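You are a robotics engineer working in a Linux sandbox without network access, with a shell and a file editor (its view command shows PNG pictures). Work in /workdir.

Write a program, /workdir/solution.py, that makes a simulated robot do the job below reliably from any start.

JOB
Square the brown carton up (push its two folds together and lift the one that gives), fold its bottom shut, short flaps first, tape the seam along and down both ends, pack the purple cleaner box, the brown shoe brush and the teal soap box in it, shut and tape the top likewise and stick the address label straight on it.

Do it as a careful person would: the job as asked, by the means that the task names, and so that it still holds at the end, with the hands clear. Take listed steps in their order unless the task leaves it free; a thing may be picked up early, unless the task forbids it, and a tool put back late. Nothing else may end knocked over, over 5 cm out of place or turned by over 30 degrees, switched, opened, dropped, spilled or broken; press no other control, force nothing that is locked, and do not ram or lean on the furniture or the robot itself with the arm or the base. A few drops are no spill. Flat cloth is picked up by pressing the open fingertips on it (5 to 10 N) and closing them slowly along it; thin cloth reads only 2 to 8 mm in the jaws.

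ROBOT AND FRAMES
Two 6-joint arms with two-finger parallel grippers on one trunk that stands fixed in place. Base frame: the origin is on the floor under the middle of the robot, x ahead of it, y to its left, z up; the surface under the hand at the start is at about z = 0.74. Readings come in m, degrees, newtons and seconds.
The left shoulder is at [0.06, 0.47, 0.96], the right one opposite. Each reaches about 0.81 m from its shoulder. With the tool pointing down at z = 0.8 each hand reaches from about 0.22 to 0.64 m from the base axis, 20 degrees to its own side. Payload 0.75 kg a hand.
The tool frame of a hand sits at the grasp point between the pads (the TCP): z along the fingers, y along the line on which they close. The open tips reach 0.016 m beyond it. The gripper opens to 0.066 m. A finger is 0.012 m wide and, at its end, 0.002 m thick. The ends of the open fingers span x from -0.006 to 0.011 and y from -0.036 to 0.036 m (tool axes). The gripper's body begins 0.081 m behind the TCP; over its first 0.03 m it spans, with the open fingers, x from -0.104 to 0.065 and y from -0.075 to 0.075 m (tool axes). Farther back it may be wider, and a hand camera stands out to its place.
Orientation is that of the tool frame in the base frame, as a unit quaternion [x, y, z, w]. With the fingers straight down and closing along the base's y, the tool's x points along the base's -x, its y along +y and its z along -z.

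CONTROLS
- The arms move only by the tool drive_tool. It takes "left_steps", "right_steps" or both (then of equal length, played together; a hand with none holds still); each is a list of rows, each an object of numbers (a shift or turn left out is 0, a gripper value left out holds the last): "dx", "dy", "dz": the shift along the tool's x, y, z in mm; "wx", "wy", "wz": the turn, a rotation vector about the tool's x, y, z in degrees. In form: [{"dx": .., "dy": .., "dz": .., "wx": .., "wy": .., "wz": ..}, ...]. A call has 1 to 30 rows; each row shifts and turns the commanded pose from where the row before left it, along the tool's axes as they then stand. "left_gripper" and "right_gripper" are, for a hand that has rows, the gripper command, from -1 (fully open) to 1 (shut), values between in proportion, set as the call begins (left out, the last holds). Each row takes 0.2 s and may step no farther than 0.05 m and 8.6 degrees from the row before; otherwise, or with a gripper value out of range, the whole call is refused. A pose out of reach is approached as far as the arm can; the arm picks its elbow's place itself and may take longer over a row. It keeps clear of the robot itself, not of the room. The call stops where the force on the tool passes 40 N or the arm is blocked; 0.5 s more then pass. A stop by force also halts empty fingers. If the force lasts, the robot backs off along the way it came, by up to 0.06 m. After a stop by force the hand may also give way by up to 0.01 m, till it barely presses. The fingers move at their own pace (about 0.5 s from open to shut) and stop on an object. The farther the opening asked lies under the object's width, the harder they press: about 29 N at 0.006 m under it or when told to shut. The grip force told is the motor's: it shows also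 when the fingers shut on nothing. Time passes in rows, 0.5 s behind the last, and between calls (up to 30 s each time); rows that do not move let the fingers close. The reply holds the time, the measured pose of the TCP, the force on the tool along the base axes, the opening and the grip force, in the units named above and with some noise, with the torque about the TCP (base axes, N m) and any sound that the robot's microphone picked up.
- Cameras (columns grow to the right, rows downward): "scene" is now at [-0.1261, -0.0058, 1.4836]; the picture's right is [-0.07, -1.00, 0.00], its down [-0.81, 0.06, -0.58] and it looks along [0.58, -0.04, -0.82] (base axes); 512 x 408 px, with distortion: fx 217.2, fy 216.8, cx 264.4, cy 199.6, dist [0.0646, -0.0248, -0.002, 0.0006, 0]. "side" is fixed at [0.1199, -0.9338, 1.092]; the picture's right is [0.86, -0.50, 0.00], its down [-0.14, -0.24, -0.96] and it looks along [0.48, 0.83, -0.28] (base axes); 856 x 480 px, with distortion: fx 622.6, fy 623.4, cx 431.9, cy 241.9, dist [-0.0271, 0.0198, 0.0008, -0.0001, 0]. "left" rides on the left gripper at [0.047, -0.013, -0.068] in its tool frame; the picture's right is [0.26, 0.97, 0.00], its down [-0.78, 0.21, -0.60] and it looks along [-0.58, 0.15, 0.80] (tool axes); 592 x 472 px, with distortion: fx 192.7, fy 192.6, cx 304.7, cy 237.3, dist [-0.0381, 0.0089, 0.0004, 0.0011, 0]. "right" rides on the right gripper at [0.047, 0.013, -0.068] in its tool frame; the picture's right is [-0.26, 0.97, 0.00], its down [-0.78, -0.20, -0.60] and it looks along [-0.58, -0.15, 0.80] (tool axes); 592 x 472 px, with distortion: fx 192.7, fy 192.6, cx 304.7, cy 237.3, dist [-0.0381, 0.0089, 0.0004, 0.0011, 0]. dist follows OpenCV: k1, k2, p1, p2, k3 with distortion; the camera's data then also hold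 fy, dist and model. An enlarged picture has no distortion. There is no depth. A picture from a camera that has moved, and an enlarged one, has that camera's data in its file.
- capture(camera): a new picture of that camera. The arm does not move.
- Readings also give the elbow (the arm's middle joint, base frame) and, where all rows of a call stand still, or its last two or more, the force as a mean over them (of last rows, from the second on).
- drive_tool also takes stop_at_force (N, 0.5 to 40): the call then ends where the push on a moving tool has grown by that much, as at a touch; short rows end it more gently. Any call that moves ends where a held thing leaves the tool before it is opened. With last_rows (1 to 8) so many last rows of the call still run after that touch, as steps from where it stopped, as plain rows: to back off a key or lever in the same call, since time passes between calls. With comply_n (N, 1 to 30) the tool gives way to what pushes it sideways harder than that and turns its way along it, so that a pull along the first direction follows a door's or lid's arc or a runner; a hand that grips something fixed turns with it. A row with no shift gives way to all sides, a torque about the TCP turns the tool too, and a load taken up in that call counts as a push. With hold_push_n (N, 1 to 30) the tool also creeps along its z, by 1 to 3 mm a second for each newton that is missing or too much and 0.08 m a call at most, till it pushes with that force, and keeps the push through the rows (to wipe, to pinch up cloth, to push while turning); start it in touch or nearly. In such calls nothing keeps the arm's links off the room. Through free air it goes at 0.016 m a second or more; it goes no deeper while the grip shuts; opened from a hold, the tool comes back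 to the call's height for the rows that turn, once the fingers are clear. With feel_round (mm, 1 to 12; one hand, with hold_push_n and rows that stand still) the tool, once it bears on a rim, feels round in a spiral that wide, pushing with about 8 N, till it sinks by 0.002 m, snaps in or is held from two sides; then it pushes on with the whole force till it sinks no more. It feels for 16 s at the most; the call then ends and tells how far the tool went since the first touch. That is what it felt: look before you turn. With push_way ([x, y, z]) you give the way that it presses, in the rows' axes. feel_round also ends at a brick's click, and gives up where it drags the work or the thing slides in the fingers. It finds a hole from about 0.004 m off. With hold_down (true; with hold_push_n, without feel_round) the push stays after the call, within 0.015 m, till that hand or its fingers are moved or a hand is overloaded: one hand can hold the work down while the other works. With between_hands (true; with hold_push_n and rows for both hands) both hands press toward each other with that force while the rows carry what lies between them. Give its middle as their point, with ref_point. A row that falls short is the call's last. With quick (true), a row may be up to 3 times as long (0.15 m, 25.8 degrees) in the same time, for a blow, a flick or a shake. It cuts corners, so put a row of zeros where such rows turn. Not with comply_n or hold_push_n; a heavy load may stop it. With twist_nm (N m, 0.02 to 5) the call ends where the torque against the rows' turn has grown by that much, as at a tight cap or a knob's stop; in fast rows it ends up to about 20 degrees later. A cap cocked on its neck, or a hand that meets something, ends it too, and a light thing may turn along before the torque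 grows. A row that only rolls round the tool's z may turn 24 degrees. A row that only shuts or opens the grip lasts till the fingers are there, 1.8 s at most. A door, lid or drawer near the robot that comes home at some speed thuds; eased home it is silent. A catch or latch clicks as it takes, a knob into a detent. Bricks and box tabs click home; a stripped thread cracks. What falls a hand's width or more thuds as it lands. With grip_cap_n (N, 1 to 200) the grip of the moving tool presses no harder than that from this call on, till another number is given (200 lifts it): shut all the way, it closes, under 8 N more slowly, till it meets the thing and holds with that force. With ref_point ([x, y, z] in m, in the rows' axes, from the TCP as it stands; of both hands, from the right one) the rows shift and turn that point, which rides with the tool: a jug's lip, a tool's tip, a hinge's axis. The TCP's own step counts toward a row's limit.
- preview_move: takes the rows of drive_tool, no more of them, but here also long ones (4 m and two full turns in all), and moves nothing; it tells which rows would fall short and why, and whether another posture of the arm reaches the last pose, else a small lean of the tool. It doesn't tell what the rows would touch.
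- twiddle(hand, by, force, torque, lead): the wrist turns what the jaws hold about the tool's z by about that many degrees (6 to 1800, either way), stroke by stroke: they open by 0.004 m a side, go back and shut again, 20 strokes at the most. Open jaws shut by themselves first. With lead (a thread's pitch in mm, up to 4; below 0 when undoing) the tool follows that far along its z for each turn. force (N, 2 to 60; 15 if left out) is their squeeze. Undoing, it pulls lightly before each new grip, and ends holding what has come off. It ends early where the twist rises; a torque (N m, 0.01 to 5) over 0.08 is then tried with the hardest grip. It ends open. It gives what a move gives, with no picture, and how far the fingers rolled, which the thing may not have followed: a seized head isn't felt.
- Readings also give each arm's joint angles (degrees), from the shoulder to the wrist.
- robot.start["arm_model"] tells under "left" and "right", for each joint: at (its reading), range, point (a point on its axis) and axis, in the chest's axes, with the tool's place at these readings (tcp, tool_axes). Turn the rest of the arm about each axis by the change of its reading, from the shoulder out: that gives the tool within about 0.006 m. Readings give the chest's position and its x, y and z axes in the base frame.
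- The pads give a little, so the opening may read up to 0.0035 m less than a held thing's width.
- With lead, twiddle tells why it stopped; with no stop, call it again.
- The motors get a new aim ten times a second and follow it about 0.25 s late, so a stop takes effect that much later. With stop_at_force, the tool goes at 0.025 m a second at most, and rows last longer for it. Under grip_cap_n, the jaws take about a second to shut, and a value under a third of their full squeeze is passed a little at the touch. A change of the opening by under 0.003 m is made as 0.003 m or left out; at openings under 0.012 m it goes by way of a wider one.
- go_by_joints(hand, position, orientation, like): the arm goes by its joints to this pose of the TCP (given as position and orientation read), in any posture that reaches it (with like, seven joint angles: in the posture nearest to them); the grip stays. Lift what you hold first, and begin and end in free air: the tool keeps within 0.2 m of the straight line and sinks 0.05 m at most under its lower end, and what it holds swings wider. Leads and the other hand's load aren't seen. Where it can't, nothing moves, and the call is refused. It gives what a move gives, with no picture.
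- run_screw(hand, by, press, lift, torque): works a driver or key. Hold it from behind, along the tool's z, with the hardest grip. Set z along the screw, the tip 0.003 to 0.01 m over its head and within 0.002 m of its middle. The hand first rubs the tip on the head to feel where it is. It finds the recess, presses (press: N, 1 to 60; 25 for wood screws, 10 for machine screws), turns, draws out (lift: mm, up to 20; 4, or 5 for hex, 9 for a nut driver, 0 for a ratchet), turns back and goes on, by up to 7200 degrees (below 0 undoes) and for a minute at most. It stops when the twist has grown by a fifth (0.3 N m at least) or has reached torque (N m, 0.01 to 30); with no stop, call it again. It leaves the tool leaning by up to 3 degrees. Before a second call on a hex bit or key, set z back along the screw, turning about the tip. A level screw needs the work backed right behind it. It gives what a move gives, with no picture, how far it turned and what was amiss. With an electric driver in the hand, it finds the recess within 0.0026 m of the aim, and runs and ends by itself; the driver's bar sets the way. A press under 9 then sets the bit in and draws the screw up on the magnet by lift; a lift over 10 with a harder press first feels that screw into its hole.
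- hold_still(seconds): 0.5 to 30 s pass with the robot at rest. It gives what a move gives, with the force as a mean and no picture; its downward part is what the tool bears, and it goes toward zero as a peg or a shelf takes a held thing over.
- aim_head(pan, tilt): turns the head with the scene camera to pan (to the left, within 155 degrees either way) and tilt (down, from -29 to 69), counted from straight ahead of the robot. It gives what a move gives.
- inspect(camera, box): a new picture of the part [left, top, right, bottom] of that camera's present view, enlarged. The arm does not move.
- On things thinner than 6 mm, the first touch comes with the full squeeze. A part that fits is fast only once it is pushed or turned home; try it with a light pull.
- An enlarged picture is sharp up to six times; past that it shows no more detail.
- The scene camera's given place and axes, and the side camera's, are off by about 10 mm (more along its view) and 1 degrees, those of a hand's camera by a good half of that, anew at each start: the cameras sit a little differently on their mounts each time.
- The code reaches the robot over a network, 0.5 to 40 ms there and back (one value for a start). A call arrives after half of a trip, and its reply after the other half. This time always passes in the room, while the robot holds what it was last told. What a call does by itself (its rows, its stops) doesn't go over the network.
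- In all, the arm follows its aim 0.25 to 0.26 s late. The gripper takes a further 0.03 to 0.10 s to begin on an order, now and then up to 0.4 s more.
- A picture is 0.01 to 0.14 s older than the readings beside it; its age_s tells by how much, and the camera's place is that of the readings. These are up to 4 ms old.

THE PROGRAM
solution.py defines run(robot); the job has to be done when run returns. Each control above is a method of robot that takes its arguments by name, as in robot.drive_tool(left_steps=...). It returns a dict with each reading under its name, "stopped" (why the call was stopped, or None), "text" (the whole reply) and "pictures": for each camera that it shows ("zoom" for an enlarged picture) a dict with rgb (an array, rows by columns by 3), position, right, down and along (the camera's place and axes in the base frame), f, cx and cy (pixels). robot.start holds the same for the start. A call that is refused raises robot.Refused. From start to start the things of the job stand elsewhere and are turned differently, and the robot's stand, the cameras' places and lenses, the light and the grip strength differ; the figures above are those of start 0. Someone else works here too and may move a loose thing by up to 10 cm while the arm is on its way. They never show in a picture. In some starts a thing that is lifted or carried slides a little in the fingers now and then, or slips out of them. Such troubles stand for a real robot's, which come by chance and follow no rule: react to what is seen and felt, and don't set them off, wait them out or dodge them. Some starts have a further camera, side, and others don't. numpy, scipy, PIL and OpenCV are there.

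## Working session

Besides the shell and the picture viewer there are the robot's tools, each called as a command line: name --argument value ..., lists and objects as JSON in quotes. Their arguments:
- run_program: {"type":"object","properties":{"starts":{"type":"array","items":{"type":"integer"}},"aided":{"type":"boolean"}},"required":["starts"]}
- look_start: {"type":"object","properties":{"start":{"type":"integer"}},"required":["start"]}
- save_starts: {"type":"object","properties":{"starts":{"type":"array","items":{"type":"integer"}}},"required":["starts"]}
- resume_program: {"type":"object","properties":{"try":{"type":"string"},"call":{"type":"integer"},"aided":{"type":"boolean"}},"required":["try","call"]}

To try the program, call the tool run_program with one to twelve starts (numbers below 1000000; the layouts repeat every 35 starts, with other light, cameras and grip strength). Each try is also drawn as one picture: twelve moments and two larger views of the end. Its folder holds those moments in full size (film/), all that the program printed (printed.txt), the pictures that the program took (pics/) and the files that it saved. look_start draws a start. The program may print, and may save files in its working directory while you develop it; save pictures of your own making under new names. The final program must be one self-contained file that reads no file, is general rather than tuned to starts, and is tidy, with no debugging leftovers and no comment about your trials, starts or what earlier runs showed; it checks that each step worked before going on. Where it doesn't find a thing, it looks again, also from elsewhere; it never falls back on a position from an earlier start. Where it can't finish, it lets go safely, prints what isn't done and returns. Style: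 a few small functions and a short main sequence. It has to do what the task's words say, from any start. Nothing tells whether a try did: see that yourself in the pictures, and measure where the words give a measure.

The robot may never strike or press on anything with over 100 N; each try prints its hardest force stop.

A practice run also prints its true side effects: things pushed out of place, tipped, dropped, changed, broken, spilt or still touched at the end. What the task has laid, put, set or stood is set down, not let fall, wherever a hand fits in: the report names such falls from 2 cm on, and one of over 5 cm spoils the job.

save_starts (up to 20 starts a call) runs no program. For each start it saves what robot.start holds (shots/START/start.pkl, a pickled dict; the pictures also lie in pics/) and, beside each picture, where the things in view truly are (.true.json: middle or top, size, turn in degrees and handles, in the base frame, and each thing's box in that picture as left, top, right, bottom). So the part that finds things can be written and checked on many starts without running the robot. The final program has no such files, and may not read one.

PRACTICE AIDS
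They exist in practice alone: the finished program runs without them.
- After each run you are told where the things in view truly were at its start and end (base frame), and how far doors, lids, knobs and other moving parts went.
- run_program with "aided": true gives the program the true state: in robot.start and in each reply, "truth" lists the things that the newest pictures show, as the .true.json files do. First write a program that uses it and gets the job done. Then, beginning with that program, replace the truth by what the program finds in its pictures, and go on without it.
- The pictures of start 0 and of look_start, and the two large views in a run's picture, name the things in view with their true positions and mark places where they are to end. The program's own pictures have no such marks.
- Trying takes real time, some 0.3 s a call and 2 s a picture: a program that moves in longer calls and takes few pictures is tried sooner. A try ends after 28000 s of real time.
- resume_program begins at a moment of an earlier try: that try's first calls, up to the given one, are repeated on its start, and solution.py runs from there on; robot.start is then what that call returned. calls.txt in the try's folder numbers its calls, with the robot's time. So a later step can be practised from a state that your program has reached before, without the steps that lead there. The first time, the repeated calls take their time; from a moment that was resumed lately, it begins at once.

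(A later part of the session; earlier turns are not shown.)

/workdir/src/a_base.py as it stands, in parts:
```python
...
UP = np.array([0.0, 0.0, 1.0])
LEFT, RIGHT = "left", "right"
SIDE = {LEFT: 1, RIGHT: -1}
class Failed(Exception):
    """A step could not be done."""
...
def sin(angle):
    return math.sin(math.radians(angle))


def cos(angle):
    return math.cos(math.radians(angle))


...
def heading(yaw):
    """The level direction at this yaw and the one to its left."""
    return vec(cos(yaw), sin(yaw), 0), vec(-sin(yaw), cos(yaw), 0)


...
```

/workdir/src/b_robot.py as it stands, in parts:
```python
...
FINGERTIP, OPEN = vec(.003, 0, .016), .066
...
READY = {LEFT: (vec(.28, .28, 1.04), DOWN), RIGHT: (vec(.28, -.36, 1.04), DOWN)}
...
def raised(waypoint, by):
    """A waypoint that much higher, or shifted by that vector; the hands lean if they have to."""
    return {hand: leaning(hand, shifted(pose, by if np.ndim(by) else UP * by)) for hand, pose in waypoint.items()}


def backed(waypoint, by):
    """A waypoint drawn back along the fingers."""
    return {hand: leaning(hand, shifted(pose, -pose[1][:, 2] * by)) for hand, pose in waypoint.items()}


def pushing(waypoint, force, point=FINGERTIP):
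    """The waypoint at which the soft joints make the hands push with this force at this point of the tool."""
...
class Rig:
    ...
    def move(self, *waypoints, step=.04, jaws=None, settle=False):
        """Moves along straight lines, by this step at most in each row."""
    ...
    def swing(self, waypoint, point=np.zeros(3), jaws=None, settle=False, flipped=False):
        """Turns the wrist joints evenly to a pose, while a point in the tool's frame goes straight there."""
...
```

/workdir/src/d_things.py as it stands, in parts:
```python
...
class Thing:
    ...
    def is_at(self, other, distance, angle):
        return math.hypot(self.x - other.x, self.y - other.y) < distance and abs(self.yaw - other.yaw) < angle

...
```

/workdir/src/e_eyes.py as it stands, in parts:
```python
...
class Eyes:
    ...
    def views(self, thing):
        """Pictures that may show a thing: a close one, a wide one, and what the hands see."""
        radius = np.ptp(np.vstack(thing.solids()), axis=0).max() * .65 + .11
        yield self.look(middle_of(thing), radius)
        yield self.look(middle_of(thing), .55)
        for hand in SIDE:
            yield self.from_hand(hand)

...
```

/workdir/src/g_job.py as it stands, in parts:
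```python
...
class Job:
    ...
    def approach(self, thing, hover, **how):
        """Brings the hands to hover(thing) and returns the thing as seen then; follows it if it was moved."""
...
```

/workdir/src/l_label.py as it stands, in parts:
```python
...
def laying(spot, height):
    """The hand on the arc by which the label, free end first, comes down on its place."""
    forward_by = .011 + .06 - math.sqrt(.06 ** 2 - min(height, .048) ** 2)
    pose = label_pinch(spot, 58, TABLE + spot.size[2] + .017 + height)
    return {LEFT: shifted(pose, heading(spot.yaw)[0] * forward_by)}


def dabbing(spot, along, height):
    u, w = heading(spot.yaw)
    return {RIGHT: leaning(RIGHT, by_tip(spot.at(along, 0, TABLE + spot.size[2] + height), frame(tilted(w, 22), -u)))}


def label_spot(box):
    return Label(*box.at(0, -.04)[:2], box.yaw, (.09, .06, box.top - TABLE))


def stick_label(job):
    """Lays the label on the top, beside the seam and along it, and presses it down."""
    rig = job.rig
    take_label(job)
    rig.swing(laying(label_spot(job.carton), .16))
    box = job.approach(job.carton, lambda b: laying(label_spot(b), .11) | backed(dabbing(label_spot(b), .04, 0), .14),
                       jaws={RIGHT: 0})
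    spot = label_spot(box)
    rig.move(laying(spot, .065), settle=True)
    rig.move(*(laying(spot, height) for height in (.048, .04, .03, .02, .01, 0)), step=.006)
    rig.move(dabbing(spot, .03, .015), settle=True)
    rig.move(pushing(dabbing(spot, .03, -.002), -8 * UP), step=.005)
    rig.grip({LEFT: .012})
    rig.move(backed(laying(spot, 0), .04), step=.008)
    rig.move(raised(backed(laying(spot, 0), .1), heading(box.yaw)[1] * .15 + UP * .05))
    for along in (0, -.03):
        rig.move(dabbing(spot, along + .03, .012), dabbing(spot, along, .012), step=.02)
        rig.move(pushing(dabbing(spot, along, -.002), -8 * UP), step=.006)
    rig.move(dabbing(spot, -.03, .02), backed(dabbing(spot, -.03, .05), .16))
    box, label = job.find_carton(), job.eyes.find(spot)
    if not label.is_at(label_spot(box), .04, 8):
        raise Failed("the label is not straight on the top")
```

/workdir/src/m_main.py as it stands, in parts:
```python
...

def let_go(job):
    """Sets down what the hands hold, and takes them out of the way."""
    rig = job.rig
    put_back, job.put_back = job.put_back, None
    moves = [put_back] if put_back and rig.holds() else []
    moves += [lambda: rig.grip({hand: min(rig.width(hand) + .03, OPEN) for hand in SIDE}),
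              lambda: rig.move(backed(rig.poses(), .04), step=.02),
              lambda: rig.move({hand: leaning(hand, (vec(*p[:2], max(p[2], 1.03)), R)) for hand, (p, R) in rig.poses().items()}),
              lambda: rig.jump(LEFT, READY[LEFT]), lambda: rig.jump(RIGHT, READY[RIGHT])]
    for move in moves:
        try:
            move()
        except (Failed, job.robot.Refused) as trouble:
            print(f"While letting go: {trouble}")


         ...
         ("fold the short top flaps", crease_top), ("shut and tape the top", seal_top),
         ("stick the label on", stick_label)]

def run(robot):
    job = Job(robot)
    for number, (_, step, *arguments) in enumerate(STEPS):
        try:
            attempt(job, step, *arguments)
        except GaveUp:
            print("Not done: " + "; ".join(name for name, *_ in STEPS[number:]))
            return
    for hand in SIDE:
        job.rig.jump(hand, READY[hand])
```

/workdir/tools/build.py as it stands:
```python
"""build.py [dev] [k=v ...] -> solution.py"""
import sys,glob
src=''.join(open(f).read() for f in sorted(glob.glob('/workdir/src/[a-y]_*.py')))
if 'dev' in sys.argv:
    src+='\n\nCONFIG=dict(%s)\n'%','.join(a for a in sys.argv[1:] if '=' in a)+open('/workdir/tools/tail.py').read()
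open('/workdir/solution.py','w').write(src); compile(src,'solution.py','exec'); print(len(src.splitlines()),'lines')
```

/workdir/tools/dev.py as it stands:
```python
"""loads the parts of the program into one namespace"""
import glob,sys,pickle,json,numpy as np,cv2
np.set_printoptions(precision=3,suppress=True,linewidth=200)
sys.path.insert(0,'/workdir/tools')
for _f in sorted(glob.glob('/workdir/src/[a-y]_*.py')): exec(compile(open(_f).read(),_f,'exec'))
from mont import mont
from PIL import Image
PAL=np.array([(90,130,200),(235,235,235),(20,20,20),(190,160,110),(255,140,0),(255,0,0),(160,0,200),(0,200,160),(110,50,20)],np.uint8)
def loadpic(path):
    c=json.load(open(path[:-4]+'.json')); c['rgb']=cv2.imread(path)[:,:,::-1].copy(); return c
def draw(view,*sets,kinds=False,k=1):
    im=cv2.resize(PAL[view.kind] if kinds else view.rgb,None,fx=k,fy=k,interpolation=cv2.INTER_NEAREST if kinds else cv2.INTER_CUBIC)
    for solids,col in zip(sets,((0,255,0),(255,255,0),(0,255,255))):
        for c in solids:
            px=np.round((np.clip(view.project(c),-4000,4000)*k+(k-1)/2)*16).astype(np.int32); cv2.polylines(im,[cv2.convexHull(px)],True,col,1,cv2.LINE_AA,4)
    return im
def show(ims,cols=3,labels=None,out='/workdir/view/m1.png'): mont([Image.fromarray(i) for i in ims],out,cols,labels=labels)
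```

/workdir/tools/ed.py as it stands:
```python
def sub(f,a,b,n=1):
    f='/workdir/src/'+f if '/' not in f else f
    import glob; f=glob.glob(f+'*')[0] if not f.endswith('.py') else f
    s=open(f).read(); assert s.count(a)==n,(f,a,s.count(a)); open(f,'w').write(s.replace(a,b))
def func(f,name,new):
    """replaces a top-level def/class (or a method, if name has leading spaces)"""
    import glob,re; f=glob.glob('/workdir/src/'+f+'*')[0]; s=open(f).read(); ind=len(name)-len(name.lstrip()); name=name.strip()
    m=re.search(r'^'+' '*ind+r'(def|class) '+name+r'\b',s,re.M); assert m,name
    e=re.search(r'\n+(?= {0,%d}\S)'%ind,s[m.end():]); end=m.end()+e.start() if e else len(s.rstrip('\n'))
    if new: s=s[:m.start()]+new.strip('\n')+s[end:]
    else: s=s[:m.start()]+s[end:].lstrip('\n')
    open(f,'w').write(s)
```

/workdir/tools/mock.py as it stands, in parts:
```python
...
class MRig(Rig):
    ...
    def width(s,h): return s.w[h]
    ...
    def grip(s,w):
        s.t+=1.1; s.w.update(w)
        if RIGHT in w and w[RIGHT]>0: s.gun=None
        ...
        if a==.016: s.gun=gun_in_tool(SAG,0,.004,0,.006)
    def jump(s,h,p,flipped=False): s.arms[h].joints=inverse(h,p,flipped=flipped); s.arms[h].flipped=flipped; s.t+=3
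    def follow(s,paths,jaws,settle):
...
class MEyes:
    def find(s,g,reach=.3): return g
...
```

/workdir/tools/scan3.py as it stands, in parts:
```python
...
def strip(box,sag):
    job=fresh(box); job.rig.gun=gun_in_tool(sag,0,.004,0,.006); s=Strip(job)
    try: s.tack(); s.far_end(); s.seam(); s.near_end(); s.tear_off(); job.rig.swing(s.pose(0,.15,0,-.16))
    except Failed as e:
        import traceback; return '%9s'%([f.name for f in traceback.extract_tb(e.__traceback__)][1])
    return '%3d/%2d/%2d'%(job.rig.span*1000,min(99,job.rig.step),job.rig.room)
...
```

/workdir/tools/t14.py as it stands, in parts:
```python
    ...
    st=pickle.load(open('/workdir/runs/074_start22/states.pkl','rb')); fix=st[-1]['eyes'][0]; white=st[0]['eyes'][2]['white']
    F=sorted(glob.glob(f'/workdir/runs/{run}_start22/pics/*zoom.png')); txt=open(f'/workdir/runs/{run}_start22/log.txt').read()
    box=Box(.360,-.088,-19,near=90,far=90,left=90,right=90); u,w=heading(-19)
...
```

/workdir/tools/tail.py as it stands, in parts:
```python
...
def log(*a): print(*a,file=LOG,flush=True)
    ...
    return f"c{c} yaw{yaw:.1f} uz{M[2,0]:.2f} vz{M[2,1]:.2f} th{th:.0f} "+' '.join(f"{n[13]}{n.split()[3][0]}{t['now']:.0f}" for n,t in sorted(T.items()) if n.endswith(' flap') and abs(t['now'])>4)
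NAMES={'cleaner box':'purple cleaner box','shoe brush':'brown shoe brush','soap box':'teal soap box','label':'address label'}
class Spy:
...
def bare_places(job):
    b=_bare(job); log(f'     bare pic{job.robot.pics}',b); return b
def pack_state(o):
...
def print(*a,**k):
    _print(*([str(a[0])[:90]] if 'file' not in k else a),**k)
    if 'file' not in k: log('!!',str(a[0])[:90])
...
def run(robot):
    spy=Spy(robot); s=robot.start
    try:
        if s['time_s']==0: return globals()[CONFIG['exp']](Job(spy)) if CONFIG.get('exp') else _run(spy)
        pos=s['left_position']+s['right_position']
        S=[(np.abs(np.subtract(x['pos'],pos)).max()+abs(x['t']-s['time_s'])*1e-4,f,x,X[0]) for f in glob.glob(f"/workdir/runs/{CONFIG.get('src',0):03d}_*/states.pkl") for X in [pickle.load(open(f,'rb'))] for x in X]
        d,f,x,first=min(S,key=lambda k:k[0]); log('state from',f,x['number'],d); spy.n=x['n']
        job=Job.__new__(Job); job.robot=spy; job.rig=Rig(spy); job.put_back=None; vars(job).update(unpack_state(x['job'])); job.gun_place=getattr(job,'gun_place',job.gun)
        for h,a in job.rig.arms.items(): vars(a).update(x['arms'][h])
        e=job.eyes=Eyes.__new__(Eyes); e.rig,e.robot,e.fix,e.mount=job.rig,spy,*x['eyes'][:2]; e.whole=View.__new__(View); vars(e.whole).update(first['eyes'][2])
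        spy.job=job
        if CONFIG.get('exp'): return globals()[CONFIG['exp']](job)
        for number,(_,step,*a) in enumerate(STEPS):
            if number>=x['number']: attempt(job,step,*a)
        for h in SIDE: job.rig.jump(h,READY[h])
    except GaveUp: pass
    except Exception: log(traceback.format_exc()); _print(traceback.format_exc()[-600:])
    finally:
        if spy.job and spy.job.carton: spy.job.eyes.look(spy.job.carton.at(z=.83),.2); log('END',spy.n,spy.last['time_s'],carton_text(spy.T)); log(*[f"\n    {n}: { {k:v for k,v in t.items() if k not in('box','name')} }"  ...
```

View /workdir/view/m1.png

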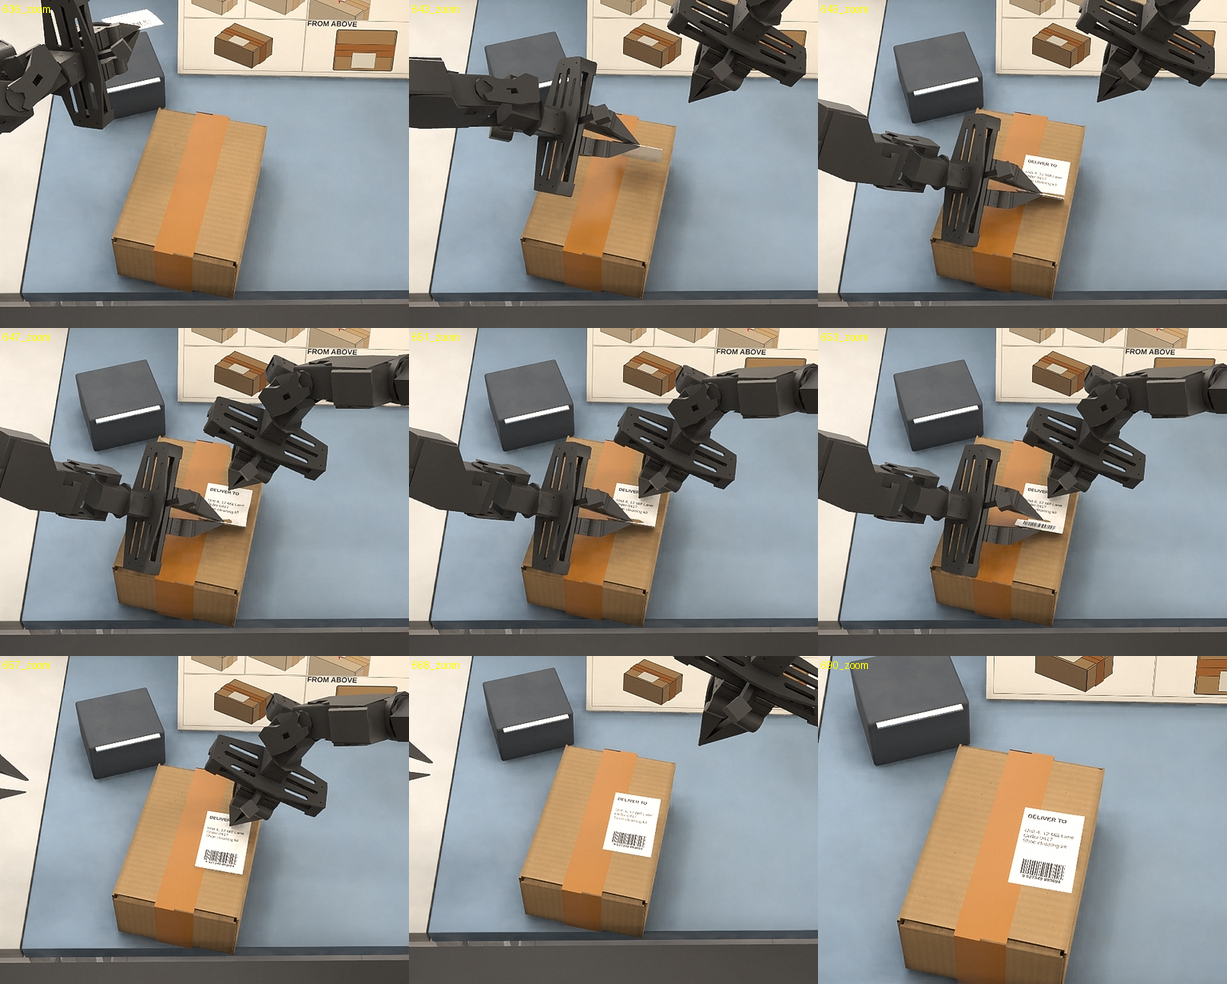

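```bash
cd /workdir/tools && cat > e3.py <<'E'
from ed import *
func('l_label','stick_label','''
def lay_label(job):
    """Lays the label on the top, beside the seam and along it; the right hand holds it while the left one leaves."""
    rig = job.rig
    rig.swing(laying(label_spot(job.carton), .16))
    box = job.approach(job.carton, lambda b: laying(label_spot(b), .11) | backed(dabbing(label_spot(b), .04, 0), .14),
                       jaws={RIGHT: 0})
    spot = job.label = label_spot(box)
    rig.move(laying(spot, .065), settle=True)
    rig.move(*(laying(spot, height) for height in (.048, .04, .03, .02, .01, 0)), step=.006)
    rig.move(dabbing(spot, .03, .015), settle=True)
    with suppress(Stopped):
        rig.move(pushing(dabbing(spot, .03, -.002), -8 * UP), step=.005)
    rig.grip({LEFT: .012})
    rig.move(backed(laying(spot, 0), .04), step=.008)
    rig.move(raised(backed(laying(spot, 0), .1), heading(box.yaw)[1] * .15 + UP * .05) | dabbing(spot, .03, .015))


def press_label(job):
    rig, spot = job.rig, job.label
    for along in (0, -.03, .03):
        rig.move(dabbing(spot, along, .015), step=.02)
        rig.move(pushing(dabbing(spot, along, -.002), -8 * UP), dabbing(spot, along, .015), step=.007)
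    rig.move(backed(dabbing(spot, .03, .05), .16))
    if not job.eyes.find(spot).is_at(spot, .04, 8):
        raise Failed("the label is not straight on the top")
''')
sub('m_main','''         ("stick the label on", stick_label)]''','''         ("take the label", take_label), ("stick it on", lay_label), ("press it down", press_label)]''')
sub('m_main','{hand: min(rig.width(hand) + .03, OPEN) for hand in SIDE}','{hand: min(rig.width(hand) + .03, OPEN) * (rig.width(hand) > .002) for hand in SIDE}')
sub('m_main','''    for hand in SIDE:
        job.rig.jump(hand, READY[hand])''','''    let_go(job)''')
E
PYTHONPATH=. python e3.py; cat > sm.py <<'E'
"""sm.py RUN : one paragraph a start"""
import sys,glob,re,numpy as np
for d in sorted(glob.glob(f'/workdir/runs/{int(sys.argv[1]):03d}_start*')):
    L=open(d+'/log.txt').read().split('\n'); step=None; out=[]; n=0; edge=''
    for l in L:
        if l.startswith('== '): step=l.split()[1]
        m=re.match(r' *(\d+) +[\d.]+ ',l)
        if m: n=m.group(1)
        if l.startswith('fix'): edge=l.split('edge')[1][:6]
        if l.startswith('!!') and 'Not done' not in l: out.append(f'[{step}@{n}] {l[3:75]}')
        if 'bare pic' in l and 'set()' not in l: out.append(f'[{step}@{n}] '+l.strip())
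        if 'Error' in l: out.append(l)
    end=next((l for l in L if l.startswith('END')),''); T={}
    for l in L[L.index(end):] if end else []:
        m=re.match(r' +([^:]+): (\{.*\})',l)
        if m: T[m.group(1)]=eval(m.group(2))
    y=re.search(r'yaw(-?[\d.]+)',end); lab=T.get('address label'); txt=''
    if lab and y:
        c=np.array(re.search(r'c\[(.*?)\]',end).group(1).split(),float); a=np.radians(float(y.group(1))); r=np.array(lab['centre'])-c
        txt=f"label dyaw {(lab['yaw']-float(y.group(1)))%180-90:.0f} at {1e3*(r[0]*np.cos(a)+r[1]*np.sin(a)):.0f},{1e3*(r[1]*np.cos(a)-r[0]*np.sin(a)):.0f} z{lab.get('foot_top_z')}"
    print(d.split('_')[-1],'edge'+edge,'step',step,'GAVE UP' if any('Not done' in l for l in L) else '',' '.join(end.split()[1:3]),txt)
    for o in out: print('    ',o)
E
python sm.py 80; sed -i 's/; s.arms\[h\].flipped=flipped//' mock.py; sed -i 's/for h in SIDE: job.rig.jump(h,READY\[h\])/let_go(job)/' tail.py; python build.py dev tries=3 'snap="turn_over set_down lay_label"' && timeout 300 python fake.py 5 x | tail -2
```

```text
start13 edge step 14  638 788.0 label dyaw 2 at -3,-40 z[0.835, 0.837]
     [14@615] stick_label: the carton is not to be seen
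     [14@627] stick_label: the label is not to be seen
1963 lines
park: the cleaner box did not get to its place
Not done: clear the work place; square the carton up; stand it on its top flaps; fold the 
```

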